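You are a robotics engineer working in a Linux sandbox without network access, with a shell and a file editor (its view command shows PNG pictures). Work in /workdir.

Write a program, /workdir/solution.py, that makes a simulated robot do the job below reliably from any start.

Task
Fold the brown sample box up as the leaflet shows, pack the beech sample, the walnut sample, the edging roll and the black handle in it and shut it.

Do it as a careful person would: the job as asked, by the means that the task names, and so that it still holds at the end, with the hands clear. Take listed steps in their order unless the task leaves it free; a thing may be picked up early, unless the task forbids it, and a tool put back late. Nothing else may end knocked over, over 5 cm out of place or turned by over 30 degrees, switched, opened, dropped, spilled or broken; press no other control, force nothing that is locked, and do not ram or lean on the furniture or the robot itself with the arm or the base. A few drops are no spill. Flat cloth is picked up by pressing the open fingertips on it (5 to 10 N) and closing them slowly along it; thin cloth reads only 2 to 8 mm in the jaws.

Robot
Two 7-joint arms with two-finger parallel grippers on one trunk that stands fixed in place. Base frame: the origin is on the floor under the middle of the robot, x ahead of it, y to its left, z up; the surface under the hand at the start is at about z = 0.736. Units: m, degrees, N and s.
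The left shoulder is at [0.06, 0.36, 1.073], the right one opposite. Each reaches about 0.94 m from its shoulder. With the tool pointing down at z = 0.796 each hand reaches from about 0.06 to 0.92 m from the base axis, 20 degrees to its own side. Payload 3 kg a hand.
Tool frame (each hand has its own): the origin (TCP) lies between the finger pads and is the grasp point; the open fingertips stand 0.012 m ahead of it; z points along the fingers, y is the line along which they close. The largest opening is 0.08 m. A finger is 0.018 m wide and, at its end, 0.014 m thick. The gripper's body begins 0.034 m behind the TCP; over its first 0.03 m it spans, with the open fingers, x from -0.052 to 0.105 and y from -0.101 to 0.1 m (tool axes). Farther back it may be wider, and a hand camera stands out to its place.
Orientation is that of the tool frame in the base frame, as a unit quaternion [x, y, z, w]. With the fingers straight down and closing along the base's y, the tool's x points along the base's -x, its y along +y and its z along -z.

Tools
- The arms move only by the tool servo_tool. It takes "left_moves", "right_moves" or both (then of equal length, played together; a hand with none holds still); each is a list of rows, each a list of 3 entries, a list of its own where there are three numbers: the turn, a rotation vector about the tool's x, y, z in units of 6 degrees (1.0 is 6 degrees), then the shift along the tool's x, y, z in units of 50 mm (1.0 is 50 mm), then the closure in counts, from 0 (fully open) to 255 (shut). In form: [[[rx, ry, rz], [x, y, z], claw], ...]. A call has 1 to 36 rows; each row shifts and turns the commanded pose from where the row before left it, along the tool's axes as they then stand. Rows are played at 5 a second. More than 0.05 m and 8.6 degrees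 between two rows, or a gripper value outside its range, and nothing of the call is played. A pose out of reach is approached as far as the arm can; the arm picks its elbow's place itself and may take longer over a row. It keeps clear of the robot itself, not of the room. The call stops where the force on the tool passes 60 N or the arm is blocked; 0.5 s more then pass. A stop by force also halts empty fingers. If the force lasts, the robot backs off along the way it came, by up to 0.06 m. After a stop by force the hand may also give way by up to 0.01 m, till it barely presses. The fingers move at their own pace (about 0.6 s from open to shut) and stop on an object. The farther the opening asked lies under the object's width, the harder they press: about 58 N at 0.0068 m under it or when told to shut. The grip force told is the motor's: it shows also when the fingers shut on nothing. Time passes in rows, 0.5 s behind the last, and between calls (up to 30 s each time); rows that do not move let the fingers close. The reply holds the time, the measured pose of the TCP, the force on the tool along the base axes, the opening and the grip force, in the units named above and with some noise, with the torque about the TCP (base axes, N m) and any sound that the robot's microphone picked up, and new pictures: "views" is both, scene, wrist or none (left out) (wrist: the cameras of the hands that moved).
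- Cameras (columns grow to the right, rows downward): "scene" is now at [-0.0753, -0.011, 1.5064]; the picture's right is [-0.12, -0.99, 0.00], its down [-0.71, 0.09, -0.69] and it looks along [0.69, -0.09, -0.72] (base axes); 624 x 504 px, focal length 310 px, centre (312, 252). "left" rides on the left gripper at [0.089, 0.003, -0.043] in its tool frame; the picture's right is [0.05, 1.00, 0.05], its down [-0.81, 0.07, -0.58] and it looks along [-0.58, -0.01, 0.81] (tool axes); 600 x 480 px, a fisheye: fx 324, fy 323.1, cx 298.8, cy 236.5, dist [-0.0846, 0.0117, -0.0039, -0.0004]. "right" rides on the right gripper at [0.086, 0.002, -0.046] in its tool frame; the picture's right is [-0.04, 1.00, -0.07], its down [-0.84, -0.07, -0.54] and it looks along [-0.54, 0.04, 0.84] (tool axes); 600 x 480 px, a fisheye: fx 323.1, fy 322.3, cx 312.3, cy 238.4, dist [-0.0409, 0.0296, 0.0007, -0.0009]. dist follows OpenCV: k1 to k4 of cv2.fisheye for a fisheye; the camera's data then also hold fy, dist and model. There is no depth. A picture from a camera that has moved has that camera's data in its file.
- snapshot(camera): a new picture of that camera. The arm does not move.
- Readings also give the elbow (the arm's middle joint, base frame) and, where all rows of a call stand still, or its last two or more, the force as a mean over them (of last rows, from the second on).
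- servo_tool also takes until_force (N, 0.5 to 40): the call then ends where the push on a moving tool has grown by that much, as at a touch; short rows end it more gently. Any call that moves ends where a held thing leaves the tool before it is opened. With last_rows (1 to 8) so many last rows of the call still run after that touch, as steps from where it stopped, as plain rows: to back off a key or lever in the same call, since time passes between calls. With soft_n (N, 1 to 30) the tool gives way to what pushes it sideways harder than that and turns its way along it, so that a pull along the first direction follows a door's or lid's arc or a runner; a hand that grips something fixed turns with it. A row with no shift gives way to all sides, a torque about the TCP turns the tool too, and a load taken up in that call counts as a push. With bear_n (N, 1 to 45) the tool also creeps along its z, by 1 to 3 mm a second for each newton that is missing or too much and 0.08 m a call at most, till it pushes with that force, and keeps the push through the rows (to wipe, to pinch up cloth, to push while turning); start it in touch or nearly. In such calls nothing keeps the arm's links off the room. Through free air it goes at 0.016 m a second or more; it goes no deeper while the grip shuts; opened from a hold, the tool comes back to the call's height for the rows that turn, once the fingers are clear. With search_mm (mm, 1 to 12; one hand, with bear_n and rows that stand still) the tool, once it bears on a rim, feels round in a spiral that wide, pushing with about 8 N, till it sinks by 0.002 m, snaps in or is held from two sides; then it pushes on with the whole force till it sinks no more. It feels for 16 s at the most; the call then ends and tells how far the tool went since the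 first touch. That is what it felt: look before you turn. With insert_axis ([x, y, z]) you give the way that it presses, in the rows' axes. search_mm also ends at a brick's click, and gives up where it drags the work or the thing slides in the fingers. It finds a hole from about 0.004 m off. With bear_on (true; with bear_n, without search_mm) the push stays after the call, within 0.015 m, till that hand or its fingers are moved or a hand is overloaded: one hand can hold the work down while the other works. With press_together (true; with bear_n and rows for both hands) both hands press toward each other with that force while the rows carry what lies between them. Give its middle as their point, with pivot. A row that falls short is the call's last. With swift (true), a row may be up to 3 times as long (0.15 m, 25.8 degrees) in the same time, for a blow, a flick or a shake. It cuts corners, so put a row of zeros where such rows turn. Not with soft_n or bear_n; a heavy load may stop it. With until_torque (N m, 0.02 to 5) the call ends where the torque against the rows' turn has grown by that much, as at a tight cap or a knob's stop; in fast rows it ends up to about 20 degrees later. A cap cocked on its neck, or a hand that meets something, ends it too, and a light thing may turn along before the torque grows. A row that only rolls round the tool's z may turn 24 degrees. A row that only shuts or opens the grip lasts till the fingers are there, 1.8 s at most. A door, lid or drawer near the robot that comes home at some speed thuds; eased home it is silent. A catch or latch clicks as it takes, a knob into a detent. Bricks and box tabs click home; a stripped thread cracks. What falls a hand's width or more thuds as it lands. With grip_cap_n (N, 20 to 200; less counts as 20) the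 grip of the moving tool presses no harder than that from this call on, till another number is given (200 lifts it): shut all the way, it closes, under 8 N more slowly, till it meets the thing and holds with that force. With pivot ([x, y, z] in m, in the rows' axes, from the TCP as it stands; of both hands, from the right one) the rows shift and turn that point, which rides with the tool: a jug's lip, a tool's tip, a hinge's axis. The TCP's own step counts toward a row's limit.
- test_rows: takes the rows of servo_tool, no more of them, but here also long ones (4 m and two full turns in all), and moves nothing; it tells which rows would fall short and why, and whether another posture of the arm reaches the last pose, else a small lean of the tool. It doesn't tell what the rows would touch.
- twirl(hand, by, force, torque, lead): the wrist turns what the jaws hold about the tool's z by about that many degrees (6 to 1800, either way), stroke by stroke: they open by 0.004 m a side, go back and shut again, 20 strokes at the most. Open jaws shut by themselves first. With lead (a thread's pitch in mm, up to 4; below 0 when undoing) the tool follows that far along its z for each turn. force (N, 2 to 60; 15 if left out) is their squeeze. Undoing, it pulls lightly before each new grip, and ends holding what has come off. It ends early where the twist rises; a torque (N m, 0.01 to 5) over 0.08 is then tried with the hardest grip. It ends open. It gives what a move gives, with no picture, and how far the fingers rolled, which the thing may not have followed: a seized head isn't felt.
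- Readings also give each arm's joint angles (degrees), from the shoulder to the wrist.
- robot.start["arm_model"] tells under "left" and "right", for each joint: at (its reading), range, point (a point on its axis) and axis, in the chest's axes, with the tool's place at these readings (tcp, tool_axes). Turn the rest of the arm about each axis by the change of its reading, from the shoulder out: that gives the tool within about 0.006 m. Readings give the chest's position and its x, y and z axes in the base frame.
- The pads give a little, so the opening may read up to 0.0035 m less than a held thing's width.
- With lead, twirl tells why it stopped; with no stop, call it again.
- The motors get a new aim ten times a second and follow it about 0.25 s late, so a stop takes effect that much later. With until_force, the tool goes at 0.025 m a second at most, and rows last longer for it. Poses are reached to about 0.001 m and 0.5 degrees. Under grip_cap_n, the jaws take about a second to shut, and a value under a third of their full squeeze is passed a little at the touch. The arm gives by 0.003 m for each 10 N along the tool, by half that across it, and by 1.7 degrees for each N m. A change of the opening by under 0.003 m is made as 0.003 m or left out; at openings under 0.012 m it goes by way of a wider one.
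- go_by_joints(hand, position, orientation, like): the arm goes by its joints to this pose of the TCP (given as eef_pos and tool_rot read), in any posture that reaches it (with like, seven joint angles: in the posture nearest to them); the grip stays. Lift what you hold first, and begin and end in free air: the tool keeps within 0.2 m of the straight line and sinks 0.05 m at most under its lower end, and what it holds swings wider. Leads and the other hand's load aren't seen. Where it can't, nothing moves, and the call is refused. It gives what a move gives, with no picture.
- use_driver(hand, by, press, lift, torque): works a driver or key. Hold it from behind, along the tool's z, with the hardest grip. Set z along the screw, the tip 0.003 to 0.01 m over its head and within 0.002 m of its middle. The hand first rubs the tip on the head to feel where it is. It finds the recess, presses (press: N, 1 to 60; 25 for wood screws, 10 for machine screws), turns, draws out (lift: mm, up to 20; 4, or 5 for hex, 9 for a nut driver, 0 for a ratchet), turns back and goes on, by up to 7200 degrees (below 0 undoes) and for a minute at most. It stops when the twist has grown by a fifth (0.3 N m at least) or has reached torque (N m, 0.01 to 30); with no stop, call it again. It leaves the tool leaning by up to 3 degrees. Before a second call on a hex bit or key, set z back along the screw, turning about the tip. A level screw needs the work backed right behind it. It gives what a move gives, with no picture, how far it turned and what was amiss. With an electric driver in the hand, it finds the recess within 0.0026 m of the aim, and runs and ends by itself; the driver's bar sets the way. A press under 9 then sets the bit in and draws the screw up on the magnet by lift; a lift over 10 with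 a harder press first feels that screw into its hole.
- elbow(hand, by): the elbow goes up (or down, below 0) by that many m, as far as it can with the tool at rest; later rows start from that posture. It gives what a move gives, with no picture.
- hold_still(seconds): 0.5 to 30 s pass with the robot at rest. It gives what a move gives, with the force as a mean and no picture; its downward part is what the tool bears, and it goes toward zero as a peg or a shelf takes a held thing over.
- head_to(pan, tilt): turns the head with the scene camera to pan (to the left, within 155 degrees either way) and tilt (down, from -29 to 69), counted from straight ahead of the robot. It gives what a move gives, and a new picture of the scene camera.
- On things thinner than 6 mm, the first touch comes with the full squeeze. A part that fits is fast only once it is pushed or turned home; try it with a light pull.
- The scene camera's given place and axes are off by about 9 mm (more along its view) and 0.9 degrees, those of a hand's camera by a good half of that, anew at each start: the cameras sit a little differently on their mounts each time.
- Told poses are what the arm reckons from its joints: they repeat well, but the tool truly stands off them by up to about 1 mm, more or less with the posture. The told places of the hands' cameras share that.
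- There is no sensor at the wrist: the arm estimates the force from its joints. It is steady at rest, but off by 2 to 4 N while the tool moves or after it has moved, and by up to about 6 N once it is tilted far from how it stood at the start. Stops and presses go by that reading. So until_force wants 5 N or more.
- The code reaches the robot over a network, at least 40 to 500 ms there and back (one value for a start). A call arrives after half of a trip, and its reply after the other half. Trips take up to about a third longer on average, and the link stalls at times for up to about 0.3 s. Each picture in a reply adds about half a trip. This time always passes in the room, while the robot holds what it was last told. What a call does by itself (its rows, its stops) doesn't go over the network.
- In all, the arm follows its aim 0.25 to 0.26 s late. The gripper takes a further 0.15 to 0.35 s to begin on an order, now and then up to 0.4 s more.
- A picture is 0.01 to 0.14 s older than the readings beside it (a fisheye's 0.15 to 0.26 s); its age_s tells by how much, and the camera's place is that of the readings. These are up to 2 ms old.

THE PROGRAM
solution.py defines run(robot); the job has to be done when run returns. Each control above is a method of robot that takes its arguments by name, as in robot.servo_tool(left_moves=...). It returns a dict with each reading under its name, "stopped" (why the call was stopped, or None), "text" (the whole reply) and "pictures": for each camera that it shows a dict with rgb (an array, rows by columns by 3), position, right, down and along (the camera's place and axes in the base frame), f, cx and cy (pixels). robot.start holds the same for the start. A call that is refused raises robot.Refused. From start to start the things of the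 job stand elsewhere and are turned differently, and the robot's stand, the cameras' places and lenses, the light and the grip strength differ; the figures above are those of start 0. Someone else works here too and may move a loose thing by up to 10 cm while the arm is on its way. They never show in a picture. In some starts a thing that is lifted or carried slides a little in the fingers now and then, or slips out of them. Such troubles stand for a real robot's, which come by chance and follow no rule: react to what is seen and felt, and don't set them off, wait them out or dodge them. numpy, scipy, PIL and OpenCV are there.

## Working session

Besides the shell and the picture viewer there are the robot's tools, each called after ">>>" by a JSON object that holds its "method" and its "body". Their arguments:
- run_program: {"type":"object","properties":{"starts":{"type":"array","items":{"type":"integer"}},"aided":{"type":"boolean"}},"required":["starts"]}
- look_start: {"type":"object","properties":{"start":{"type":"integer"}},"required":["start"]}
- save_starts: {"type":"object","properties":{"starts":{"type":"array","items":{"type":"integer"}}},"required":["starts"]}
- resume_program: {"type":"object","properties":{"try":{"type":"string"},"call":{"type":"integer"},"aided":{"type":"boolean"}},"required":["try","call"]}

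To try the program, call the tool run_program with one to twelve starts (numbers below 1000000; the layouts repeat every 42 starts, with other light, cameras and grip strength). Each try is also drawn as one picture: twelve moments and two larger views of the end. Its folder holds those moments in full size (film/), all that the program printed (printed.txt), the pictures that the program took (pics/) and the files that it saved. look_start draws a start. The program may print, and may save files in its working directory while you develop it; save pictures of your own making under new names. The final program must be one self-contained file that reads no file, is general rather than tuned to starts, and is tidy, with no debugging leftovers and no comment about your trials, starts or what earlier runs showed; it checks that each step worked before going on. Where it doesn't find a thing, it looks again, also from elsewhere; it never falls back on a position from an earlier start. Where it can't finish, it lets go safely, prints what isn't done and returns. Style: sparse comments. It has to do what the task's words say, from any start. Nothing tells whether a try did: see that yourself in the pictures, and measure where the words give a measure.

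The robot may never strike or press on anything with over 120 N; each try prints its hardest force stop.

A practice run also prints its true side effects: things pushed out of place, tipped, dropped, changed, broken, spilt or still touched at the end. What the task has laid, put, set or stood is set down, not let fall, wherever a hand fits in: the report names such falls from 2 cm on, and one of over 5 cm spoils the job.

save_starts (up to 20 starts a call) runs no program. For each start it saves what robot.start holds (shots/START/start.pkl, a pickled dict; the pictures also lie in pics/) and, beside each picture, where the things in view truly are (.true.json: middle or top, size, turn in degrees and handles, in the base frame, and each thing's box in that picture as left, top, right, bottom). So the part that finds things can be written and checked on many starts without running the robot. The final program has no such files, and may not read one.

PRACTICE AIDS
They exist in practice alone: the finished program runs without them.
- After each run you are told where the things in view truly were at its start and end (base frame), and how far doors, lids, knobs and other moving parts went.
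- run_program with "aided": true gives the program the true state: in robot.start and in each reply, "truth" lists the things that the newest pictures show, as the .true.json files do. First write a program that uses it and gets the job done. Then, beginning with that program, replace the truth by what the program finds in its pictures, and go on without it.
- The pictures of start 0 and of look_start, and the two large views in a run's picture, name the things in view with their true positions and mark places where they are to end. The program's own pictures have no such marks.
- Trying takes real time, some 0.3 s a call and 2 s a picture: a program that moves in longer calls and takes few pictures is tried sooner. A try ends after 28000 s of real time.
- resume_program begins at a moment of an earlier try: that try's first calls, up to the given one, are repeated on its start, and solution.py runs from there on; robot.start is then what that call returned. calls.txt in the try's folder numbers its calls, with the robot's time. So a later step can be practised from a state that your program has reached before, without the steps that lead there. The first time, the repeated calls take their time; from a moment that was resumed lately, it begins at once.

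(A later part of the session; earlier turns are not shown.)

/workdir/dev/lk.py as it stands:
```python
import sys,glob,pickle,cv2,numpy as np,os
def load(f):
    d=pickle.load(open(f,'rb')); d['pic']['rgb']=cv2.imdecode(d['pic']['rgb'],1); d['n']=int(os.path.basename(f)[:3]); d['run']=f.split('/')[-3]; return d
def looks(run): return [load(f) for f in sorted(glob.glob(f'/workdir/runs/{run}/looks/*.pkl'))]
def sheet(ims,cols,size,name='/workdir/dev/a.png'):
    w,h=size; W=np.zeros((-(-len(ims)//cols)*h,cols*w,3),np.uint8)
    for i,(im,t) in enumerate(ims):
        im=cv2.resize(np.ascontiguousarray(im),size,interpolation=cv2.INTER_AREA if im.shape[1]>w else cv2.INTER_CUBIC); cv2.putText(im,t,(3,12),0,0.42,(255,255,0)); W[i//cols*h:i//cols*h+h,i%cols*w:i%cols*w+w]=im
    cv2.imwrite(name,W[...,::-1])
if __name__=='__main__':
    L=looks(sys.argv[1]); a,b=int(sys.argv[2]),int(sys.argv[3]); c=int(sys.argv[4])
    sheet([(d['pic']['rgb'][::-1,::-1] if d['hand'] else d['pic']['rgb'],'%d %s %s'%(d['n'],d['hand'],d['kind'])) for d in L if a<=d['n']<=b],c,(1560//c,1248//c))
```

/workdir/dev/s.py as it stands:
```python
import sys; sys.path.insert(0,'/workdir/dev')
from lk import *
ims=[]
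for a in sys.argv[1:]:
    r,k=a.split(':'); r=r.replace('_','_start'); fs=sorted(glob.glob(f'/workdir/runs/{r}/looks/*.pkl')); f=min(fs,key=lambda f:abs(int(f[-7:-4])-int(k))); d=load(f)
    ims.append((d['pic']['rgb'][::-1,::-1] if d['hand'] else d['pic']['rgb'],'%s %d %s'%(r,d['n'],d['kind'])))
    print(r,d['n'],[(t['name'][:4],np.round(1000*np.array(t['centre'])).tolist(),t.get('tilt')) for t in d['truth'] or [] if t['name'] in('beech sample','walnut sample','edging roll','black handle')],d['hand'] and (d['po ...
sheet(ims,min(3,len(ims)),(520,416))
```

>>> {"method": "run_program", "body": {"starts": [323,324,325,326,327,338,339,340,341,342], "aided": true}}

```text
start 323: the program ran to its end; ended at 881 s after 500 calls; force stops 1, the hardest at 75 N; side effects: none; picture: runs/104_start323/film.png
truly, at the start (base frame, m): brown sample box middle [0.629, 0.287, 0.75], turned 37.0 degrees; beech sample middle [0.748, -0.072, 0.757], turned 94.0 degrees; brown sample box inside top [0.628, 0.288, 0.751], turned 37.0 degrees; walnut sample middle [0.62, -0.081, 0.757], turned 103.0 degrees; edging roll middle [0.802, -0.145, 0.757], turned 158.0 degrees; black handle middle [0.653, -0.195, 0.755], turned -63.0 degrees; brown sample box front wall middle [0.693, 0.201, 0.75], turned to -0.0 degrees (shut 90.0, open 0.0); brown sample box left side middle [0.54, 0.22, 0.75], turned to 0.0 degrees (shut 90.0, open 0.0); brown sample box wall top middle [0.709, 0.179, 0.75], turned to -0.0 degrees (shut 90.0, open 0.0); brown sample box right side middle [0.719, 0.353, 0.75], turned to 0.0 degrees (shut 90.0, open 0.0); brown sample box back wall middle [0.566, 0.372, 0.75], turned to -0.0 degrees (shut 90.0, open 0.0); brown sample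 box left front ear middle [0.604, 0.134, 0.75], turned to -0.0 degrees (shut 90.0, open 0.0); brown sample box inner wall middle [0.726, 0.157, 0.75], turned to 0.0 degrees (shut 90.0, open 0.0); brown sample box right front ear middle [0.782, 0.267, 0.75], turned to -0.0 degrees (shut 90.0, open 0.0); brown sample box left back ear middle [0.477, 0.305, 0.75], turned to 0.0 degrees (shut 90.0, open 0.0); brown sample box right back ear middle [0.655, 0.438, 0.75], turned to 0.0 degrees (shut 90.0, open 0.0)
truly, at the end (base frame, m): brown sample box middle [0.492, 0.147, 0.75], turned 130.0 degrees; beech sample middle [0.722, -0.11, 0.757], turned 90.0 degrees; brown sample box inside top [0.491, 0.146, 0.751], turned 130.0 degrees; walnut sample middle [0.582, -0.125, 0.757], turned 90.0 degrees; edging roll middle [0.802, -0.145, 0.757], turned 158.0 degrees; black handle middle [0.653, -0.195, 0.755], turned -63.0 degrees; aerial coupler middle [0.502, -0.43, 0.767], turned -92.0 degrees; large grommet cover middle [0.572, -0.444, 0.766], turned -92.0 degrees; large grommet middle [0.657, -0.446, 0.763], turned -92.0 degrees; brown sample box right front ear middle [0.515, 0.242, 0.774], turned to 87.5 degrees (shut 90.0, open 0.0); brown sample box right side middle [0.436, 0.213, 0.775], turned to 90.3 degrees (shut 90.0, open 0.0); brown sample box inner wall middle [0.577, 0.22, 0.804], turned to 22.6 degrees (shut 90.0, open 0.0); brown sample box wall top middle [0.586, 0.227, 0.779], turned to 63.2 degrees (shut 90.0, open 0.0); brown sample box front wall middle [0.57, 0.214, 0.763], turned to 31.0 degrees (shut 90.0, open 0.0)
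truly, parts that move: brown sample box front wall turns from 90 (shut) to 0 (open) degrees: -0 at the start, -1.4 to 90.9 on the way, 31 at the end; brown sample box left side turns from 90 (shut) to 0 (open) degrees: 0 at the start, 0 to 154.6 on the way, 89.9 at the end; brown sample box wall top turns from 90 (shut) to 0 (open) degrees: -0 at the start, -1.5 to 115.7 on the way, 63.2 at the end; brown sample box right side turns from 90 (shut) to 0 (open) degrees: 0 at the start, 0 to 152.3 on the way, 90.3 at the end; brown sample box back wall turns from 90 (shut) to 0 (open) degrees: -0 at the start, -2 to 2 on the way, -0 at the end; brown sample box left front ear turns from 90 (shut) to 0 (open) degrees: -0 at the start, -58.3 to 148.4 on the way, 87.5 at the end; brown sample box inner wall turns from 90 (shut) to 0 (open) degrees: 0 at the start, -1.5 to 63.4 on the way, 22.6 at the end; brown sample box right front ear turns from 90 (shut) to 0 (open) degrees: -0 at the start, -50.5 to 148.9 on the way, 87.5 at the end

start 324: the program ran to its end; ended at 1177 s after 626 calls; force stops 0; side effects: none; picture: runs/104_start324/film.png
truly, at the start (base frame, m): brown sample box middle [0.654, 0.046, 0.737], turned 2.0 degrees; beech sample middle [0.742, -0.326, 0.744], turned 57.0 degrees; brown sample box inside top [0.654, 0.048, 0.738], turned 2.0 degrees; walnut sample middle [0.636, -0.358, 0.744], turned 70.0 degrees; edging roll middle [0.817, -0.153, 0.745], turned -55.0 degrees; black handle middle [0.74, -0.254, 0.741], turned 79.0 degrees; brown sample box back wall middle [0.65, 0.152, 0.737], turned to -0.0 degrees (shut 90.0, open 0.0); brown sample box right back ear middle [0.761, 0.157, 0.737], turned to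 0.0 degrees (shut 90.0, open 0.0); brown sample box lid middle [0.645, 0.253, 0.737], turned to 0.0 degrees (shut 90.0, open 0.0); brown sample box left back ear middle [0.539, 0.147, 0.737], turned to 0.0 degrees (shut 90.0, open 0.0); brown sample box right side middle [0.765, 0.051, 0.737], turned to 0.0 degrees (shut 90.0, open 0.0); brown sample box left side middle [0.543, 0.042, 0.737], turned to 0.0 degrees (shut 90.0, open 0.0); brown sample box right lid wing middle [0.746, 0.261, 0.737], turned to 0.0 degrees (shut 90.0, open 0.0); brown sample box left lid wing middle [0.545, 0.252, 0.737], turned to 0.0 degrees (shut 90.0, open 0.0); aerial coupler middle [0.567, -0.58, 0.754], turned -91.0 degrees; brown sample box front wall middle [0.659, -0.06, 0.737], turned to -0.0 degrees (shut 90.0, open 0.0)
truly, at the end (base frame, m): aerial coupler middle [0.567, -0.58, 0.754], turned -91.0 degrees; large grommet cover middle [0.636, -0.594, 0.753], turned -91.0 degrees; large grommet middle [0.721, -0.596, 0.75], turned -91.0 degrees
truly, parts that move: brown sample box back wall turns from 90 (shut) to 0 (open) degrees: -0 at the start, -1.4 to 90.5 on the way, 87.4 at the end; brown sample box right back ear turns from 90 (shut) to 0 (open) degrees: 0 at the start, -50.3 to 154 on the way, 89.5 at the end; brown sample box lid turns from 90 (shut) to 0 (open) degrees: 0 at the start, -2.7 to 92.1 on the way, 92.1 at the end; brown sample box left back ear turns from 90 (shut) to 0 (open) degrees: 0 at the start, -55.2 to 152.8 on the way, 89.5 at the end; brown sample box right side turns from 90 (shut) to 0 (open) degrees: 0 at the start, 0 to 152.3 on the way, 91.5 at the end; brown sample box left side turns from 90 (shut) to 0 (open) degrees: 0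 at the start, 0 to 153.7 on the way, 90.7 at the end; brown sample box right lid wing turns from 90 (shut) to 0 (open) degrees: 0 at the start, 0 to 155.3 on the way, 91.5 at the end; brown sample box left lid wing turns from 90 (shut) to 0 (open) degrees: 0 at the start, 0 to 154.8 on the way, 91.4 at the end

start 325: the program ran to its end; ended at 1170 s after 690 calls; force stops 0; side effects: none; picture: runs/104_start325/film.png
truly, at the start (base frame, m): brown sample box middle [0.585, 0.226, 0.732], turned 132.0 degrees; beech sample middle [0.586, -0.101, 0.74], turned 32.0 degrees; brown sample box inside top [0.583, 0.225, 0.734], turned 132.0 degrees; walnut sample middle [0.839, -0.223, 0.74], turned -91.0 degrees; edging roll middle [0.586, -0.192, 0.741], turned 72.0 degrees; black handle middle [0.656, 0.006, 0.737], turned 70.0 degrees; brown sample box left side middle [0.658, 0.143, 0.732], turned to 0.0 degrees (shut 90.0, open 0.0); brown sample box back wall middle [0.505, 0.155, 0.732], turned to -0.0 degrees (shut 90.0, open 0.0); brown sample box left back ear middle [0.579, 0.072, 0.732], turned to 0.0 degrees (shut 90.0, open 0.0); brown sample box front wall middle [0.664, 0.296, 0.732], turned to -0.0 degrees (shut 90.0, open 0.0); brown sample box right side middle [0.511, 0.309, 0.732], turned to 0.0 degrees (shut 90.0, open 0.0); brown sample box left front ear middle [0.739, 0.214, 0.732], turned to -0.0 degrees (shut 90.0, open 0.0); brown sample box wall top middle [0.685, 0.315, 0.732], turned to -0.0 degrees (shut 90.0, open 0.0); brown sample box right back ear middle [0.432, 0.239, 0.732], turned to 0.0 degrees (shut 90.0, open 0.0); brown sample box lid middle [0.43, 0.088, 0.732], turned to 0.0 degrees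 (shut 90.0, open 0.0); brown sample box inner wall middle [0.705, 0.333, 0.732], turned to 0.0 degrees (shut 90.0, open 0.0)
truly, at the end (base frame, m): brown sample box middle [0.546, 0.066, 0.732], turned 10.0 degrees; brown sample box inside top [0.546, 0.067, 0.734], turned 10.0 degrees; aerial coupler middle [0.609, -0.5, 0.749], turned -83.0 degrees; large grommet cover middle [0.68, -0.503, 0.748], turned -83.0 degrees; large grommet middle [0.765, -0.493, 0.745], turned -83.0 degrees
truly, parts that move: brown sample box left side turns from 90 (shut) to 0 (open) degrees: 0 at the start, 0 to 151.7 on the way, 89.8 at the end; brown sample box back wall turns from 90 (shut) to 0 (open) degrees: -0 at the start, -1.4 to 90.5 on the way, 87.4 at the end; brown sample box left back ear turns from 90 (shut) to 0 (open) degrees: 0 at the start, -47.9 to 154.4 on the way, 89.4 at the end; brown sample box front wall turns from 90 (shut) to 0 (open) degrees: -0 at the start, -0 to 90.8 on the way, 89.4 at the end; brown sample box right side turns from 90 (shut) to 0 (open) degrees: 0 at the start, 0 to 154.4 on the way, 91.5 at the end; brown sample box left front ear turns from 90 (shut) to 0 (open) degrees: -0 at the start, -48 to 148 on the way, 89.6 at the end; brown sample box wall top turns from 90 (shut) to 0 (open) degrees: -0 at the start, -0 to 98 on the way, 90.3 at the end; brown sample box right back ear turns from 90 (shut) to 0 (open) degrees: 0 at the start, -57.6 to 154.6 on the way, 89.5 at the end

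start 326: the program ran to its end; ended at 1185 s after 665 calls; force stops 0; side effects: none; picture: runs/104_start326/film.png
truly, at the start (base frame, m): brown sample box middle [0.56, 0.122, 0.749], turned 100.0 degrees; beech sample middle [0.496, -0.17, 0.757], turned 150.0 degrees; brown sample box inside top [0.558, 0.121, 0.751], turned 100.0 degrees; walnut sample middle [0.699, -0.28, 0.757], turned -158.0 degrees; edging roll middle [0.683, -0.053, 0.757], turned 40.0 degrees; black handle middle [0.663, -0.179, 0.754], turned -16.0 degrees; brown sample box front wall middle [0.664, 0.141, 0.749], turned to -0.0 degrees (shut 90.0, open 0.0); brown sample box wall top middle [0.692, 0.146, 0.749], turned to -0.0 degrees (shut 90.0, open 0.0); brown sample box right side middle [0.54, 0.231, 0.749], turned to 0.0 degrees (shut 90.0, open 0.0); brown sample box right front ear middle [0.646, 0.25, 0.749], turned to -0.0 degrees (shut 90.0, open 0.0); brown sample box inner wall middle [0.719, 0.15, 0.749], turned to 0.0 degrees (shut 90.0, open 0.0); brown sample box left side middle [0.58, 0.012, 0.749], turned to 0.0 degrees (shut 90.0, open 0.0); brown sample box left front ear middle [0.685, 0.032, 0.749], turned to -0.0 degrees (shut 90.0, open 0.0); brown sample box back wall middle [0.455, 0.103, 0.749], turned to -0.0 degrees (shut 90.0, open 0.0); brown sample box right back ear middle [0.436, 0.212, 0.749], turned to 0.0 degrees (shut 90.0, open 0.0); brown sample box left back ear middle [0.476, -0.006, 0.749], turned to 0.0 degrees (shut 90.0, open 0.0)
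truly, at the end (base frame, m): aerial coupler middle [0.457, -0.555, 0.767], turned -95.0 degrees; large grommet cover middle [0.526, -0.573, 0.766], turned -95.0 degrees; large grommet middle [0.61, -0.581, 0.763], turned -95.0 degrees
truly, parts that move: brown sample box front wall turns from 90 (shut) to 0 (open) degrees: -0 at the start, -4.9 to 91 on the way, 89.4 at the end; brown sample box wall top turns from 90 (shut) to 0 (open) degrees: -0 at the start, -1.8 to 97.8 on the way, 91.8 at the end; brown sample box right side turns from 90 (shut) to 0 (open) degrees: 0 at the start, 0 to 153 on the way, 91.3 at the end; brown sample box right front ear turns from 90 (shut) to 0 (open) degrees: -0 at the start, -52.9 to 148.8 on the way, 89.6 at the end; brown sample box inner wall turns from 90 (shut) to 0 (open) degrees: 0 at the start, -1.4 to 110.3 on the way, 87.4 at the end; brown sample box left side turns from 90 (shut) to 0 (open) degrees: 0 at the start, 0 to 156.1 on the way, 91 at the end; brown sample box left front ear turns from 90 (shut) to 0 (open) degrees: -0 at the start, -63.3 to 149.1 on the way, 89.6 at the end; brown sample box back wall turns from 90 (shut) to 0 (open) degrees: -0 at the start, -1.6 to 90.6 on the way, 87.4 at the end

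start 327: the program ran to its end; ended at 1233 s after 696 calls; force stops 0; side effects: none; picture: runs/104_start327/film.png
truly, at the start (base frame, m): brown sample box middle [0.596, 0.166, 0.746], turned 61.0 degrees; beech sample middle [0.637, -0.118, 0.754], turned -160.0 degrees; brown sample box inside top [0.594, 0.167, 0.748], turned 61.0 degrees; walnut sample middle [0.684, -0.234, 0.754], turned 179.0 degrees; edging roll middle [0.51, -0.037, 0.754], turned -18.0 degrees; black handle middle [0.813, -0.03, 0.75], turned -13.0 degrees; brown sample box back wall middle [0.503, 0.217, 0.746], turned to -0.0 degrees (shut 90.0, open 0.0); aerial coupler middle [0.487, -0.45, 0.763], turned -94.0 degrees; brown sample box left back ear middle [0.45, 0.12, 0.746], turned to 0.0 degrees (shut 90.0, open 0.0); brown sample box lid middle [0.414, 0.266, 0.746], turned to 0.0 degrees (shut 90.0, open 0.0); brown sample box right back ear middle [0.557, 0.314, 0.746], turned to 0.0 degrees (shut 90.0, open 0.0); large grommet cover middle [0.556, -0.467, 0.762], turned -94.0 degrees; brown sample box left lid wing middle [0.363, 0.179, 0.746], turned to 0.0 degrees (shut 90.0, open 0.0); brown sample box left side middle [0.542, 0.068, 0.746], turned to 0.0 degrees (shut 90.0, open 0.0); brown sample box right lid wing middle [0.46, 0.356, 0.746], turned to 0.0 degrees (shut 90.0, open 0.0); brown sample box right side middle [0.65, 0.263, 0.746], turned to 0.0 degrees (shut 90.0, open 0.0)
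truly, at the end (base frame, m): brown sample box middle [0.544, 0.06, 0.746], turned 10.0 degrees; aerial coupler middle [0.487, -0.45, 0.763], turned -94.0 degrees; large grommet cover middle [0.556, -0.467, 0.762], turned -94.0 degrees; large grommet middle [0.641, -0.474, 0.759], turned -94.0 degrees
truly, parts that move: brown sample box back wall turns from 90 (shut) to 0 (open) degrees: -0 at the start, -1.3 to 90.5 on the way, 87.3 at the end; brown sample box left back ear turns from 90 (shut) to 0 (open) degrees: 0 at the start, -54.5 to 150.8 on the way, 89.4 at the end; brown sample box lid turns from 90 (shut) to 0 (open) degrees: 0 at the start, -2.2 to 91.5 on the way, 91.5 at the end; brown sample box right back ear turns from 90 (shut) to 0 (open) degrees: 0 at the start, -40.9 to 153.9 on the way, 89.5 at the end; brown sample box left lid wing turns from 90 (shut) to 0 (open) degrees: 0 at the start, 0 to 157.7 on the way, 93 at the end; brown sample box left side turns from 90 (shut) to 0 (open) degrees: 0 at the start, 0 to 153.5 on the way, 90.4 at the end; brown sample box right lid wing turns from 90 (shut) to 0 (open) degrees: 0 at the start, 0 to 155.3 on the way, 91.6 at the end; brown sample box right side turns from 90 (shut) to 0 (open) degrees: 0 at the start, 0 to 149.8 on the way, 91.5 at the end

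start 338: the program ran to its end; ended at 1464 s after 750 calls; force stops 0; side effects: none; picture: runs/104_start338/film.png
truly, at the start (base frame, m): brown sample box middle [0.607, 0.265, 0.737], turned 20.0 degrees; beech sample middle [0.786, -0.261, 0.744], turned -108.0 degrees; brown sample box inside top [0.606, 0.266, 0.738], turned 20.0 degrees; walnut sample middle [0.629, 0.001, 0.744], turned 92.0 degrees; edging roll middle [0.824, 0.033, 0.744], turned -38.0 degrees; black handle middle [0.606, -0.103, 0.741], turned 167.0 degrees; brown sample box back wall middle [0.571, 0.365, 0.737], turned to -0.0 degrees (shut 90.0, open 0.0); brown sample box lid middle [0.537, 0.46, 0.737], turned to 0.0 degrees (shut 90.0, open 0.0); brown sample box left back ear middle [0.467, 0.327, 0.737], turned to 0.0 degrees (shut 90.0, open 0.0); brown sample box right back ear middle [0.676, 0.402, 0.737], turned to 0.0 degrees (shut 90.0, open 0.0); brown sample box left lid wing middle [0.441, 0.429, 0.737], turned to 0.0 degrees (shut 90.0, open 0.0); brown sample box left side middle [0.502, 0.227, 0.737], turned to 0.0 degrees (shut 90.0, open 0.0); brown sample box right lid wing middle [0.631, 0.497, 0.737], turned to 0.0 degrees (shut 90.0, open 0.0); brown sample box right side middle [0.711, 0.302, 0.737], turned to 0.0 degrees (shut 90.0, open 0.0); brown sample box lid flap middle [0.505, 0.551, 0.737], turned to 0.0 degrees (shut 90.0, open 0.0); brown sample box front wall middle [0.642, 0.165, 0.737], turned to -0.0 degrees (shut 90.0, open 0.0)
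truly, at the end (base frame, m): brown sample box middle [0.544, 0.064, 0.737], turned 10.0 degrees; beech sample middle [0.528, 0.103, 0.747], turned 13.0 degrees; brown sample box inside top [0.544, 0.066, 0.738], turned 10.0 degrees; walnut sample middle [0.548, 0.036, 0.747], turned -169.0 degrees; edging roll middle [0.586, 0.096, 0.747], turned -91.0 degrees; black handle middle [0.501, 0.04, 0.744], turned 111.0 degrees; aerial coupler middle [0.582, -0.456, 0.754], turned -85.0 degrees; large grommet cover middle [0.653, -0.462, 0.753], turned -85.0 degrees; large grommet middle [0.738, -0.454, 0.75], turned -85.0 degrees
truly, parts that move: brown sample box back wall turns from 90 (shut) to 0 (open) degrees: -0 at the start, -1.4 to 90.5 on the way, 87.4 at the end; brown sample box lid turns from 90 (shut) to 0 (open) degrees: 0 at the start, -2 to 92.3 on the way, 92.3 at the end; brown sample box left back ear turns from 90 (shut) to 0 (open) degrees: 0 at the start, -50.4 to 153.8 on the way, 89.4 at the end; brown sample box right back ear turns from 90 (shut) to 0 (open) degrees: 0 at the start, -52.6 to 153.6 on the way, 89.5 at the end; brown sample box left lid wing turns from 90 (shut) to 0 (open) degrees: 0 at the start, 0 to 154.7 on the way, 91.5 at the end; brown sample box left side turns from 90 (shut) to 0 (open) degrees: 0 at the start, 0 to 152.3 on the way, 90.2 at the end; brown sample box right lid wing turns from 90 (shut) to 0 (open) degrees: 0 at the start, 0 to 156.2 on the way, 92.5 at the end; brown sample box right side turns from 90 (shut) to 0 (open) degrees: 0 at the start, 0 to 152.8 on the way, 91.3 at the end

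start 339: the program ran to its end; ended at 1281 s after 670 calls; force stops 0; side effects: none; picture: runs/104_start339/film.png
truly, at the start (base frame, m): brown sample box middle [0.546, 0.1, 0.745], turned -14.0 degrees; beech sample middle [0.645, -0.275, 0.754], turned 6.0 degrees; brown sample box inside top [0.546, 0.102, 0.747], turned -14.0 degrees; walnut sample middle [0.691, -0.333, 0.754], turned -50.0 degrees; edging roll middle [0.67, -0.15, 0.753], turned -92.0 degrees; black handle middle [0.822, -0.26, 0.75], turned -165.0 degrees; brown sample box back wall middle [0.571, 0.203, 0.745], turned to -0.0 degrees (shut 90.0, open 0.0); brown sample box left back ear middle [0.464, 0.229, 0.745], turned to 0.0 degrees (shut 90.0, open 0.0); brown sample box left side middle [0.438, 0.126, 0.745], turned to 0.0 degrees (shut 90.0, open 0.0); brown sample box right back ear middle [0.679, 0.176, 0.745], turned to 0.0 degrees (shut 90.0, open 0.0); brown sample box right side middle [0.654, 0.073, 0.745], turned to 0.0 degrees (shut 90.0, open 0.0); brown sample box lid middle [0.596, 0.301, 0.745], turned to 0.0 degrees (shut 90.0, open 0.0); aerial coupler middle [0.546, -0.586, 0.763], turned -87.0 degrees; brown sample box inner wall middle [0.507, -0.057, 0.745], turned to 0.0 degrees (shut 90.0, open 0.0); brown sample box front wall middle [0.521, -0.003, 0.745], turned to -0.0 degrees (shut 90.0, open 0.0); brown sample box left lid wing middle [0.498, 0.328, 0.745], turned to 0.0 degrees (shut 90.0, open 0.0)
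truly, at the end (base frame, m): aerial coupler middle [0.546, -0.586, 0.763], turned -87.0 degrees; large grommet cover middle [0.616, -0.595, 0.762], turned -87.0 degrees; large grommet middle [0.701, -0.591, 0.759], turned -87.0 degrees
truly, parts that move: brown sample box back wall turns from 90 (shut) to 0 (open) degrees: -0 at the start, -1.3 to 90.5 on the way, 87.4 at the end; brown sample box left back ear turns from 90 (shut) to 0 (open) degrees: 0 at the start, -53.2 to 153.5 on the way, 89.4 at the end; brown sample box left side turns from 90 (shut) to 0 (open) degrees: 0 at the start, 0 to 153.1 on the way, 90.2 at the end; brown sample box right back ear turns from 90 (shut) to 0 (open) degrees: 0 at the start, -55.4 to 154.5 on the way, 89.5 at the end; brown sample box right side turns from 90 (shut) to 0 (open) degrees: 0 at the start, 0 to 153.7 on the way, 91.5 at the end; brown sample box lid turns from 90 (shut) to 0 (open) degrees: 0 at the start, -2.2 to 92.9 on the way, 92.9 at the end; brown sample box inner wall turns from 90 (shut) to 0 (open) degrees: 0 at the start, 0 to 109.5 on the way, 88.9 at the end; brown sample box front wall turns from 90 (shut) to 0 (open) degrees: -0 at the start, -0 to 90.8 on the way, 89.4 at the end

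start 340: the program ran to its end; ended at 1334 s after 717 calls; force stops 0; side effects: none; picture: runs/104_start340/film.png
truly, at the start (base frame, m): brown sample box middle [0.558, 0.116, 0.736], turned 1.0 degrees; beech sample middle [0.639, -0.237, 0.744], turned 51.0 degrees; brown sample box inside top [0.558, 0.118, 0.738], turned 1.0 degrees; walnut sample middle [0.686, -0.139, 0.744], turned 39.0 degrees; edging roll middle [0.759, -0.167, 0.744], turned 74.0 degrees; black handle middle [0.851, -0.031, 0.741], turned -106.0 degrees; brown sample box lid middle [0.553, 0.323, 0.736], turned to 0.0 degrees (shut 90.0, open 0.0); brown sample box back wall middle [0.555, 0.222, 0.736], turned to -0.0 degrees (shut 90.0, open 0.0); brown sample box right lid wing middle [0.654, 0.329, 0.736], turned to 0.0 degrees (shut 90.0, open 0.0); brown sample box right back ear middle [0.666, 0.224, 0.736], turned to 0.0 degrees (shut 90.0, open 0.0); brown sample box lid flap middle [0.551, 0.42, 0.736], turned to 0.0 degrees (shut 90.0, open 0.0); brown sample box left lid wing middle [0.452, 0.324, 0.736], turned to 0.0 degrees (shut 90.0, open 0.0); brown sample box inner wall middle [0.561, -0.045, 0.736], turned to 0.0 degrees (shut 90.0, open 0.0); brown sample box left back ear middle [0.444, 0.22, 0.736], turned to 0.0 degrees (shut 90.0, open 0.0); brown sample box right side middle [0.669, 0.118, 0.736], turned to 0.0 degrees (shut 90.0, open 0.0); brown sample box wall top middle [0.56, -0.018, 0.736], turned to -0.0 degrees (shut 90.0, open 0.0)
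truly, at the end (base frame, m): brown sample box middle [0.545, 0.064, 0.736], turned 9.0 degrees; aerial coupler middle [0.544, -0.498, 0.754], turned -87.0 degrees; large grommet cover middle [0.615, -0.507, 0.753], turned -87.0 degrees; large grommet middle [0.7, -0.502, 0.75], turned -87.0 degrees
truly, parts that move: brown sample box lid turns from 90 (shut) to 0 (open) degrees: 0 at the start, -2.3 to 92.8 on the way, 92.8 at the end; brown sample box back wall turns from 90 (shut) to 0 (open) degrees: -0 at the start, -1.5 to 90.5 on the way, 87.4 at the end; brown sample box right lid wing turns from 90 (shut) to 0 (open) degrees: 0 at the start, 0 to 155.3 on the way, 91.3 at the end; brown sample box right back ear turns from 90 (shut) to 0 (open) degrees: 0 at the start, -54.6 to 152.3 on the way, 89.5 at the end; brown sample box lid flap turns from 90 (shut) to 0 (open) degrees: 0 at the start, -0.7 to 105.5 on the way, 86.9 at the end; brown sample box left lid wing turns from 90 (shut) to 0 (open) degrees: 0 at the start, 0 to 154 on the way, 90.5 at the end; brown sample box inner wall turns from 90 (shut) to 0 (open) degrees: 0 at the start, -1.4 to 110.2 on the way, 89.3 at the end; brown sample box left back ear turns from 90 (shut) to 0 (open) degrees: 0 at the start, -52.7 to 154.9 on the way, 89.5 at the end

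start 341: the program ran to its end; ended at 1178 s after 624 calls; force stops 0; side effects: none; picture: runs/104_start341/film.png
truly, at the start (base frame, m): brown sample box middle [0.589, 0.085, 0.745], turned 146.0 degrees; beech sample middle [0.687, -0.238, 0.753], turned 99.0 degrees; brown sample box inside top [0.589, 0.084, 0.747], turned 146.0 degrees; walnut sample middle [0.804, -0.152, 0.753], turned -75.0 degrees; edging roll middle [0.631, -0.322, 0.754], turned -63.0 degrees; black handle middle [0.743, -0.37, 0.75], turned 132.0 degrees; brown sample box front wall middle [0.65, 0.173, 0.745], turned to -0.0 degrees (shut 90.0, open 0.0); brown sample box wall top middle [0.665, 0.196, 0.745], turned to -0.0 degrees (shut 90.0, open 0.0); brown sample box inner wall middle [0.681, 0.218, 0.745], turned to 0.0 degrees (shut 90.0, open 0.0); brown sample box left front ear middle [0.742, 0.111, 0.745], turned to -0.0 degrees (shut 90.0, open 0.0); brown sample box right front ear middle [0.559, 0.236, 0.745], turned to -0.0 degrees (shut 90.0, open 0.0); brown sample box left side middle [0.681, 0.022, 0.745], turned to 0.0 degrees (shut 90.0, open 0.0); brown sample box right side middle [0.498, 0.148, 0.745], turned to 0.0 degrees (shut 90.0, open 0.0); brown sample box lid flap middle [0.418, -0.166, 0.745], turned to 0.0 degrees (shut 90.0, open 0.0); brown sample box back wall middle [0.529, -0.003, 0.745], turned to -0.0 degrees (shut 90.0, open 0.0); brown sample box left lid wing middle [0.554, -0.146, 0.745], turned to 0.0 degrees (shut 90.0, open 0.0)
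truly, at the end (base frame, m): aerial coupler middle [0.522, -0.567, 0.762], turned -95.0 degrees; large grommet cover middle [0.591, -0.585, 0.761], turned -95.0 degrees; large grommet middle [0.675, -0.592, 0.758], turned -95.0 degrees
truly, parts that move: brown sample box front wall turns from 90 (shut) to 0 (open) degrees: -0 at the start, -4.8 to 91.1 on the way, 89.4 at the end; brown sample box wall top turns from 90 (shut) to 0 (open) degrees: -0 at the start, -1.9 to 97.7 on the way, 90.2 at the end; brown sample box inner wall turns from 90 (shut) to 0 (open) degrees: 0 at the start, -1.6 to 111.7 on the way, 88.9 at the end; brown sample box left front ear turns from 90 (shut) to 0 (open) degrees: -0 at the start, -48.9 to 148.5 on the way, 89.6 at the end; brown sample box right front ear turns from 90 (shut) to 0 (open) degrees: -0 at the start, -54.5 to 148 on the way, 89.6 at the end; brown sample box left side turns from 90 (shut) to 0 (open) degrees: 0 at the start, 0 to 152 on the way, 91.1 at the end; brown sample box right side turns from 90 (shut) to 0 (open) degrees: 0 at the start, 0 to 153.4 on the way, 91.5 at the end; brown sample box lid flap turns from 90 (shut) to 0 (open) degrees: 0 at the start, 0 to 101.9 on the way, 87.1 at the end

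start 342: the program ran to its end; ended at 2710 s after 1576 calls; force stops 0; side effects: edging roll was let fall 3 cm into its place; picture: runs/104_start342/film.png
truly, at the start (base frame, m): brown sample box middle [0.676, 0.177, 0.738], turned 33.0 degrees; beech sample middle [0.817, -0.293, 0.745], turned 107.0 degrees; brown sample box inside top [0.675, 0.178, 0.74], turned 33.0 degrees; walnut sample middle [0.562, -0.114, 0.745], turned 150.0 degrees; edging roll middle [0.767, -0.17, 0.747], turned 13.0 degrees; black handle middle [0.481, -0.233, 0.743], turned -88.0 degrees; brown sample box left back ear middle [0.525, 0.205, 0.738], turned to 0.0 degrees (shut 90.0, open 0.0); brown sample box left lid wing middle [0.477, 0.298, 0.738], turned to 0.0 degrees (shut 90.0, open 0.0); brown sample box back wall middle [0.618, 0.266, 0.738], turned to -0.0 degrees (shut 90.0, open 0.0); brown sample box left side middle [0.583, 0.116, 0.738], turned to 0.0 degrees (shut 90.0, open 0.0); brown sample box lid middle [0.563, 0.351, 0.738], turned to 0.0 degrees (shut 90.0, open 0.0); brown sample box lid flap middle [0.51, 0.431, 0.738], turned to 0.0 degrees (shut 90.0, open 0.0); brown sample box right back ear middle [0.711, 0.326, 0.738], turned to 0.0 degrees (shut 90.0, open 0.0); brown sample box right lid wing middle [0.646, 0.408, 0.738], turned to 0.0 degrees (shut 90.0, open 0.0); brown sample box left front ear middle [0.642, 0.026, 0.738], turned to -0.0 degrees (shut 90.0, open 0.0); brown sample box right side middle [0.769, 0.238, 0.738], turned to 0.0 degrees (shut 90.0, open 0.0)
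truly, at the end (base frame, m): brown sample box middle [0.549, 0.069, 0.738], turned 10.0 degrees; beech sample middle [0.533, 0.106, 0.748], turned -167.0 degrees; brown sample box inside top [0.549, 0.071, 0.74], turned 10.0 degrees; walnut sample middle [0.553, 0.039, 0.748], turned -168.0 degrees; edging roll middle [0.771, -0.106, 0.761], turned 85.0 degrees; black handle middle [0.481, -0.233, 0.743], turned -88.0 degrees; aerial coupler middle [0.476, -0.541, 0.756], turned -96.0 degrees; large grommet cover middle [0.545, -0.561, 0.755], turned -96.0 degrees; brown sample box lid flap middle [0.505, 0.318, 0.865], turned to 59.8 degrees (shut 90.0, open 0.0); large grommet middle [0.629, -0.57, 0.752], turned -96.0 degrees; brown sample box lid middle [0.516, 0.254, 0.805], turned to -0.6 degrees (shut 90.0, open 0.0); brown sample box left lid wing middle [0.438, 0.233, 0.823], turned to 91.9 degrees (shut 90.0, open 0.0); brown sample box right lid wing middle [0.598, 0.261, 0.823], turned to 91.4 degrees (shut 90.0, open 0.0)
truly, parts that move: brown sample box left back ear turns from 90 (shut) to 0 (open) degrees: 0 at the start, -56.7 to 154.1 on the way, 90.6 at the end; brown sample box left lid wing turns from 90 (shut) to 0 (open) degrees: 0 at the start, 0 to 155.1 on the way, 91.9 at the end; brown sample box back wall turns from 90 (shut) to 0 (open) degrees: -0 at the start, -1.4 to 45.1 on the way, 32.4 at the end; brown sample box left side turns from 90 (shut) to 0 (open) degrees: 0 at the start, 0 to 154.1 on the way, 91.3 at the end; brown sample box lid turns from 90 (shut) to 0 (open) degrees: 0 at the start, -2.4 to 9.8 on the way, -0.6 at the end; brown sample box lid flap turns from 90 (shut) to 0 (open) degrees: 0 at the start, 0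 to 103.2 on the way, 59.8 at the end; brown sample box right back ear turns from 90 (shut) to 0 (open) degrees: 0 at the start, -53.5 to 151.7 on the way, 89 at the end; brown sample box right lid wing turns from 90 (shut) to 0 (open) degrees: 0 at the start, 0 to 154.3 on the way, 91.4 at the end
```

```bash
cd /workdir; dev/r 10
```

```text
== 104_start323
   307 box moved [ 59.8 -36.6] 11.5
   345 box moved [-19.6  90.2] 2.1
  ! 345 look err [-19.7  90.    2. ]
  ! 354 STOP row 2 (right hand): the force on the tool passed its limit 
  FAILED 354 a move was stopped: stopped in row 2 (right hand): the force on the tool passed its limit at 75 N (the readings are from after the stop) (hand on the other a
   369 box moved [ 33.1 -85. ] 1.7
  FAILED 398 the tabs did not click home
  ! 413 look err [-3.6  0.1 -0.8]
  ! 438 look err [-3.9 -1.3 -0.1]
  FAILED 443 the tabs did not click home
  ! 459 look err [-3.9  0.1 -0.8]
  ! 483 look err [-3.4  1.3 -0.5]
  FAILED 487 the tabs did not click home
8 the front wall c498 t880 lock 2 top=84.3 ff32.3 lock 2 top=102.6 ff32.5 lock 2 top=102.0 ff32.9 lock 1 top=94.8 ff31.9 grips(2, 352)
FAILED the tabs did not click home
== 104_start324
17 utting the box c626 t1176 shut True 92
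== 104_start325
17 utting the box c690 t1169 shut True 92
== 104_start326
  ! 55 STOP row 6 (right hand): touch
17 utting the box c665 t1184 shut True 92
== 104_start327
10  the lid wings c421 t772 body(9, 398)
  ! 500 look err [-1.6 -4.   0.3]
  ! 595 edging roll not seen
  ! 595 see edging roll err [ 5.  57.3] 0
  ! 601 edging roll not seen
  ! 601 see edging roll err [ 5.  57.3] 0
17 utting the box c696 t1232 shut True 92
== 104_start338
17 utting the box c750 t1462 shut True 180
== 104_start339
  ! 50 walnut sample not seen
  ! 50 see walnut sample err [31.5 73.9] -6
  ! 56 walnut sample not seen
  ! 56 see walnut sample err [31.5 73.9] -6
17 utting the box c670 t1280 shut True 93
== 104_start340
8 the front wall c290 t557 lock 24 top=89.7 ff32.9 grips(7, 265)
  ! 591 walnut sample not seen
  ! 591 see walnut sample err [-52.4 -39.3] 1
  ! 597 walnut sample not seen
  ! 597 see walnut sample err [-52.4 -39.3] 1
17 utting the box c717 t1333 shut True 180
== 104_start341
17 utting the box c624 t1176 shut True 92
== 104_start342
  ! 569 edging roll not seen
  ! 569 see edging roll err [-76.3 -28.1] 0
  ! 575 edging roll not seen
  ! 575 see edging roll err [-76.3 -28.1] 0
  ! 621 edging roll not seen
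  ! 621 see edging roll err [49.7  0.3] 0
  ! 635 missing ['edging roll']
  ! 645 missing ['edging roll']
  ! 659 edging roll not seen
  ! 659 see edging roll err [-8.7  1.7] 0
  ! 673 missing ['edging roll']
  ! 683 missing ['edging roll']
  ! 696 edging roll not seen
  ! 696 see edging roll err [-8.6  0.8] 0
  ! 711 missing ['edging roll']
  ! 721 missing ['edging roll']
  ! 734 edging roll not seen
  ! 734 see edging roll err [-8.6  0.8] 0
  ! 749 missing ['edging roll']
  ! 759 missing ['edging roll']
  ! 772 edging roll not seen
  ! 772 see edging roll err [-8.6  0.8] 0
  ! 787 missing ['edging roll']
  ! 797 missing ['edging roll']
  ! 810 edging roll not seen
  ! 810 see edging roll err [-8.7  1.7] 0
  ! 825 missing ['edging roll']
  ! 835 missing ['edging roll']
  FAILED 844 the edging roll could not be taken
  ! 861 edging roll not seen
  ! 861 see edging roll err [-8.6  0.8] 0
  ! 875 missing ['edging roll']
  ! 885 missing ['edging roll']
  ! 898 edging roll not seen
  ! 898 see edging roll err [-8.6  0.8] 0
  ! 913 missing ['edging roll']
  ! 923 missing ['edging roll']
  ! 936 edging roll not seen
  ! 936 see edging roll err [-8.6  0.8] 0
  ! 951 missing ['edging roll']
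  ! 961 missing ['edging roll']
  ! 974 edging roll not seen
  ! 974 see edging roll err [-8.6  0.8] 0
  ! 989 missing ['edging roll']
  ! 999 missing ['edging roll']
  ! 1012 edging roll not seen
  ! 1012 see edging roll err [-8.7  1.7] 0
  ! 1027 missing ['edging roll']
  ! 1037 missing ['edging roll']
  ! 1050 edging roll not seen
  ! 1050 see edging roll err [-8.7  1.7] 0
  ! 1065 missing ['edging roll']
  ! 1075 missing ['edging roll']
  FAILED 1084 the edging roll could not be taken
  ! 1101 edging roll not seen
  ! 1101 see edging roll err [-8.6  0.8] 0
  ! 1115 missing ['edging roll']
  ! 1125 missing ['edging roll']
  ! 1138 edging roll not seen
  ! 1138 see edging roll err [-8.6  0.8] 0
  ! 1153 missing ['edging roll']
  ! 1163 missing ['edging roll']
  ! 1176 edging roll not seen
  ! 1176 see edging roll err [-8.7  1.7] 0
  ! 1191 missing ['edging roll']
  ! 1201 missing ['edging roll']
  ! 1214 edging roll not seen
  ! 1214 see edging roll err [-8.7  1.7] 0
  ! 1229 missing ['edging roll']
  ! 1239 missing ['edging roll']
  ! 1252 edging roll not seen
  ! 1252 see edging roll err [-8.7  1.7] 0
  ! 1267 missing ['edging roll']
  ! 1277 missing ['edging roll']
  ! 1290 edging roll not seen
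  ! 1290 see edging roll err [-8.6  0.8] 0
  ! 1305 missing ['edging roll']
  ! 1315 missing ['edging roll']
  FAILED 1324 the edging roll could not be taken
  ! 1341 edging roll not seen
  ! 1341 see edging roll err [-8.7  1.7] 0
  ! 1356 missing ['edging roll']
  ! 1366 missing ['edging roll']
  ! 1379 edging roll not seen
  ! 1379 see edging roll err [-8.6  0.8] 0
  ! 1394 missing ['edging roll']
  ! 1404 missing ['edging roll']
  ! 1419 edging roll not seen
  ! 1419 see edging roll err [-8.6  0.8] 0
  ! 1433 missing ['edging roll']
  ! 1443 missing ['edging roll']
  ! 1456 edging roll not seen
  ! 1456 see edging roll err [-8.6  0.8] 0
  ! 1471 missing ['edging roll']
  ! 1481 missing ['edging roll']
  ! 1494 edging roll not seen
  ! 1494 see edging roll err [-8.6  0.8] 0
  ! 1509 missing ['edging roll']
  ! 1519 missing ['edging roll']
  ! 1532 edging roll not seen
  ! 1532 see edging roll err [-8.6  0.8] 0
  ! 1547 missing ['edging roll']
  ! 1557 missing ['edging roll']
  FAILED 1566 the edging roll could not be taken
FAILED the edging roll could not be taken
```

```bash
cd /workdir; dev/t 104_323 284 400 150 | grep -E "box|=|:e|:g" | head -75; grep "^7 " runs/104_start323/log.txt; python3 dev/s.py 104_323:295 104_323:307 104_323:345 104_342:621 104_342:653 104_342:659 | cut -c1-250
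```

```text
284 lock_front ear+-=97 ear--=99 top=59 l:e -0.1 -0.8 2.3 l:F -1 -4 4
285 lock_front side+=87 top=76 inner=12
286 lock_front side+=90 ear--=96 top=89
287 lock_front ear+-=90 ear--=93 top=98 inner=20 l:e -0.6 1.1 2.1 r:e 1.1 0.3 3.5
288 lock_front inner=37 box -0 1 1 y1 t0 l:F -3 1 5
289 lock_front ear--=91 inner=50
290 lock_front inner=62 l:e 0.6 0.2 -0.1 l:F 0 -1 -0 r:e -0.1 -0.7 3.3
291 lock_front front=89 top=96 inner=63 box -0 1 3 y1 t1 r:F -0 1 1
297 rise r:e 0.2 1.1 3.2
298 rest r:e -3.2 -0.8 -0.4
299 settle go_by t518 r:e 0.4 0.1 -0.7
300 stand_back back=2 lid=2 box -0 1 40 y-0 t10
301 rise inner=61 box -1 -4 97 y-0 t20
302 rest ear+-=88 front=51 top=56 inner=36 box 60 -36 1 y12 t0 l:e -0.2 0.0 1.5
303 travel back=0 lid=-0
305 view snaps t528 ear--=88
308 rest box -0 1 1 y0 t0
321 rest r:e 0.4 -1.9 1.1
322 rest r:e 0.4 -0.6 0.3
325 view hold_ t571 r:e 0.7 0.6 1.0
327 pinch r:g54.8
330 pinch r:g2.8
331 carry box -52 46 2 y-11 t0
332 let_go box 1 -1 1 y0 t0
334 travel r:e 0.4 -0.6 1.3
338 pinch r:g55.2
340 pinch r:g30.2
341 pinch r:g2.8
342 travel l:e -1.9 1.2 0.8
343 settle go_by t596 l:e 0.2 0.2 0.2
346 raise_front front=18 top=82 inner=41 back=-2 box 20 -74 26 y-2 t18 l:e 0.8 -1.5 1.6 r:e 0.1 1.2 -0.6
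347 raise_front ear+-=111 ear--=112 front=23 top=100 box 19 -69 28 y-1 t19 l:e 1.4 -7.6 2.8 l:F 3 -16 2 r:e -1.1 3.4 2.0 r:F -3 12 5
348 raise_front side+=85 ear+-=92 ear--=92 front=4 top=116 inner=44 back=-0 box 17 -84 1 y-1 t0 l:e 0.2 -2.9 2.1 l:F 0 -6 1 r:e -0.4 2.4 4.5
349 raise_front ear+-=88 ear--=88 front=29 top=63 inner=36 box 16 -88 1 y-2 t0 l:e 0.2 -0.1 0.1 l:F -1 0 -1 r:e -0.1 -0.1 3.9 r:F -0 -3 6
350 raise_front top=79 inner=41
351 lock_front side+=88 ear+-=93 front=31 top=84 l:e 0.2 -5.0 4.8 l:F 5 -10 10 r:F -0 3 5
352 lock_front ear+-=90 box 17 -85 1 y-0 t0 l:e -0.4 -6.8 9.3 l:F 5 -12 21 r:F -2 9 0
353 fold_front side+=89 ear+-=88 front=28 box 18 -80 1 y1 t0 l:e -0.2 -7.2 5.6 l:F 3 -18 11 r:e -0.9 3.6 3.7 r:F -4 18 5
354 rise side-=76 top=64 inner=36 back=2 box 35 -87 20 y2 t7 l:e 9.9 -9.0 -40.9 l:F 6 -0 -4 r:e 12.1 -3.0 31.4 r:F -5 -1 4
355 stand_back snaps t615 box 33 -85 20 y2 t8 l:e 0.0 0.0 0.0
358 stand_back side-=77 box 35 -84 20 y2 t7 l:e -3.2 0.4 2.3 l:F -0 1 -1 r:e 13.5 -1.6 30.9 r:F -0 -1 1
359 rest l:e -1.9 2.7 0.9
360 settle go_by t622 l:e -0.4 -0.2 -0.8
361 stand_back back=-0 box 36 -85 1 y3 t0
362 rise r:e -0.4 0.6 -0.5
363 rest r:e -0.9 -0.7 0.1
365 travel r:e 0.7 0.1 -0.6
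366 view hold_ t636 r:e -0.6 -0.0 -0.5
370 rest box 3 -0 1 y1 t0
374 travel r:e 1.3 -1.2 -0.5
375 settle go_by t646 r:e -0.1 -0.1 -0.1
387 pinch r:g60.8
389 pinch r:g29.8
390 pinch side-=90 box 0 -2 1 y0 t0 r:g2.8
394 fold_front ear+-=91 front=52 top=83 inner=33 box 4 2 1 y0 t0 l:e -0.4 -3.7 3.2 l:F 3 -7 5
395 lock_front ear+-=93 top=94 inner=20 l:e -0.4 -9.7 8.2 l:F 3 -14 20 r:e -0.8 1.5 0.9 r:F -3 5 3
396 lock_front ear+-=91 top=103 inner=11 l:e -0.8 -12.1 11.8 l:F 7 -18 26
397 fold_front side+=91 ear+-=87 front=33 top=109 inner=13 box 2 5 1 y1 t0 l:e -0.4 -9.4 7.3 l:F 5 -15 15
398 rise front=31 top=63 inner=23 box 3 1 1 y0 t0 l:e -0.2 -0.7 -0.7 l:F 1 2 -1 r:e 0.2 0.1 0.9 r:F -1 0 2
7 lding the ears c255 t453
104_start323 305 [('beec', [722.0, -110.0, 757.0], 0), ('waln', [582.0, -125.0, 757.0], 0), ('edgi', [802.0, -145.0, 757.0], 0), ('blac', [653.0, -195.0, 755.0], 90)] (array([499., 141., 991.]), 80)
104_start323 307 [('beec', [722.0, -110.0, 757.0], 0), ('waln', [582.0, -125.0, 757.0], 0), ('edgi', [802.0, -145.0, 757.0], 0), ('blac', [653.0, -195.0, 755.0], 90)] (array([499., 141., 991.]), 80)
104_start323 345 [('beec', [722.0, -110.0, 757.0], 0), ('waln', [582.0, -125.0, 757.0], 0), ('edgi', [802.0, -145.0, 757.0], 0), ('blac', [653.0, -195.0, 755.0], 90)] (array([632., 296., 881.]), 80)
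104_start342 621 [('beec', [533.0, 106.0, 748.0], 0), ('waln', [553.0, 39.0, 748.0], 0), ('edgi', [771.0, -106.0, 761.0], 90), ('blac', [481.0, -233.0, 743.0], 90)] (array([ 722., -103.,  856.]), 80)
104_start342 654 [('beec', [533.0, 106.0, 748.0], 0), ('waln', [553.0, 39.0, 748.0], 0), ('edgi', [771.0, -106.0, 761.0], 90), ('blac', [481.0, -233.0, 743.0], 90)] (array([ 420., -180.,  948.]), 80)
104_start342 659 [('beec', [533.0, 106.0, 748.0], 0), ('waln', [553.0, 39.0, 748.0], 0), ('edgi', [771.0, -106.0, 761.0], 90), ('blac', [481.0, -233.0, 743.0], 90)] (array([ 780., -108.,  856.]), 80)
```

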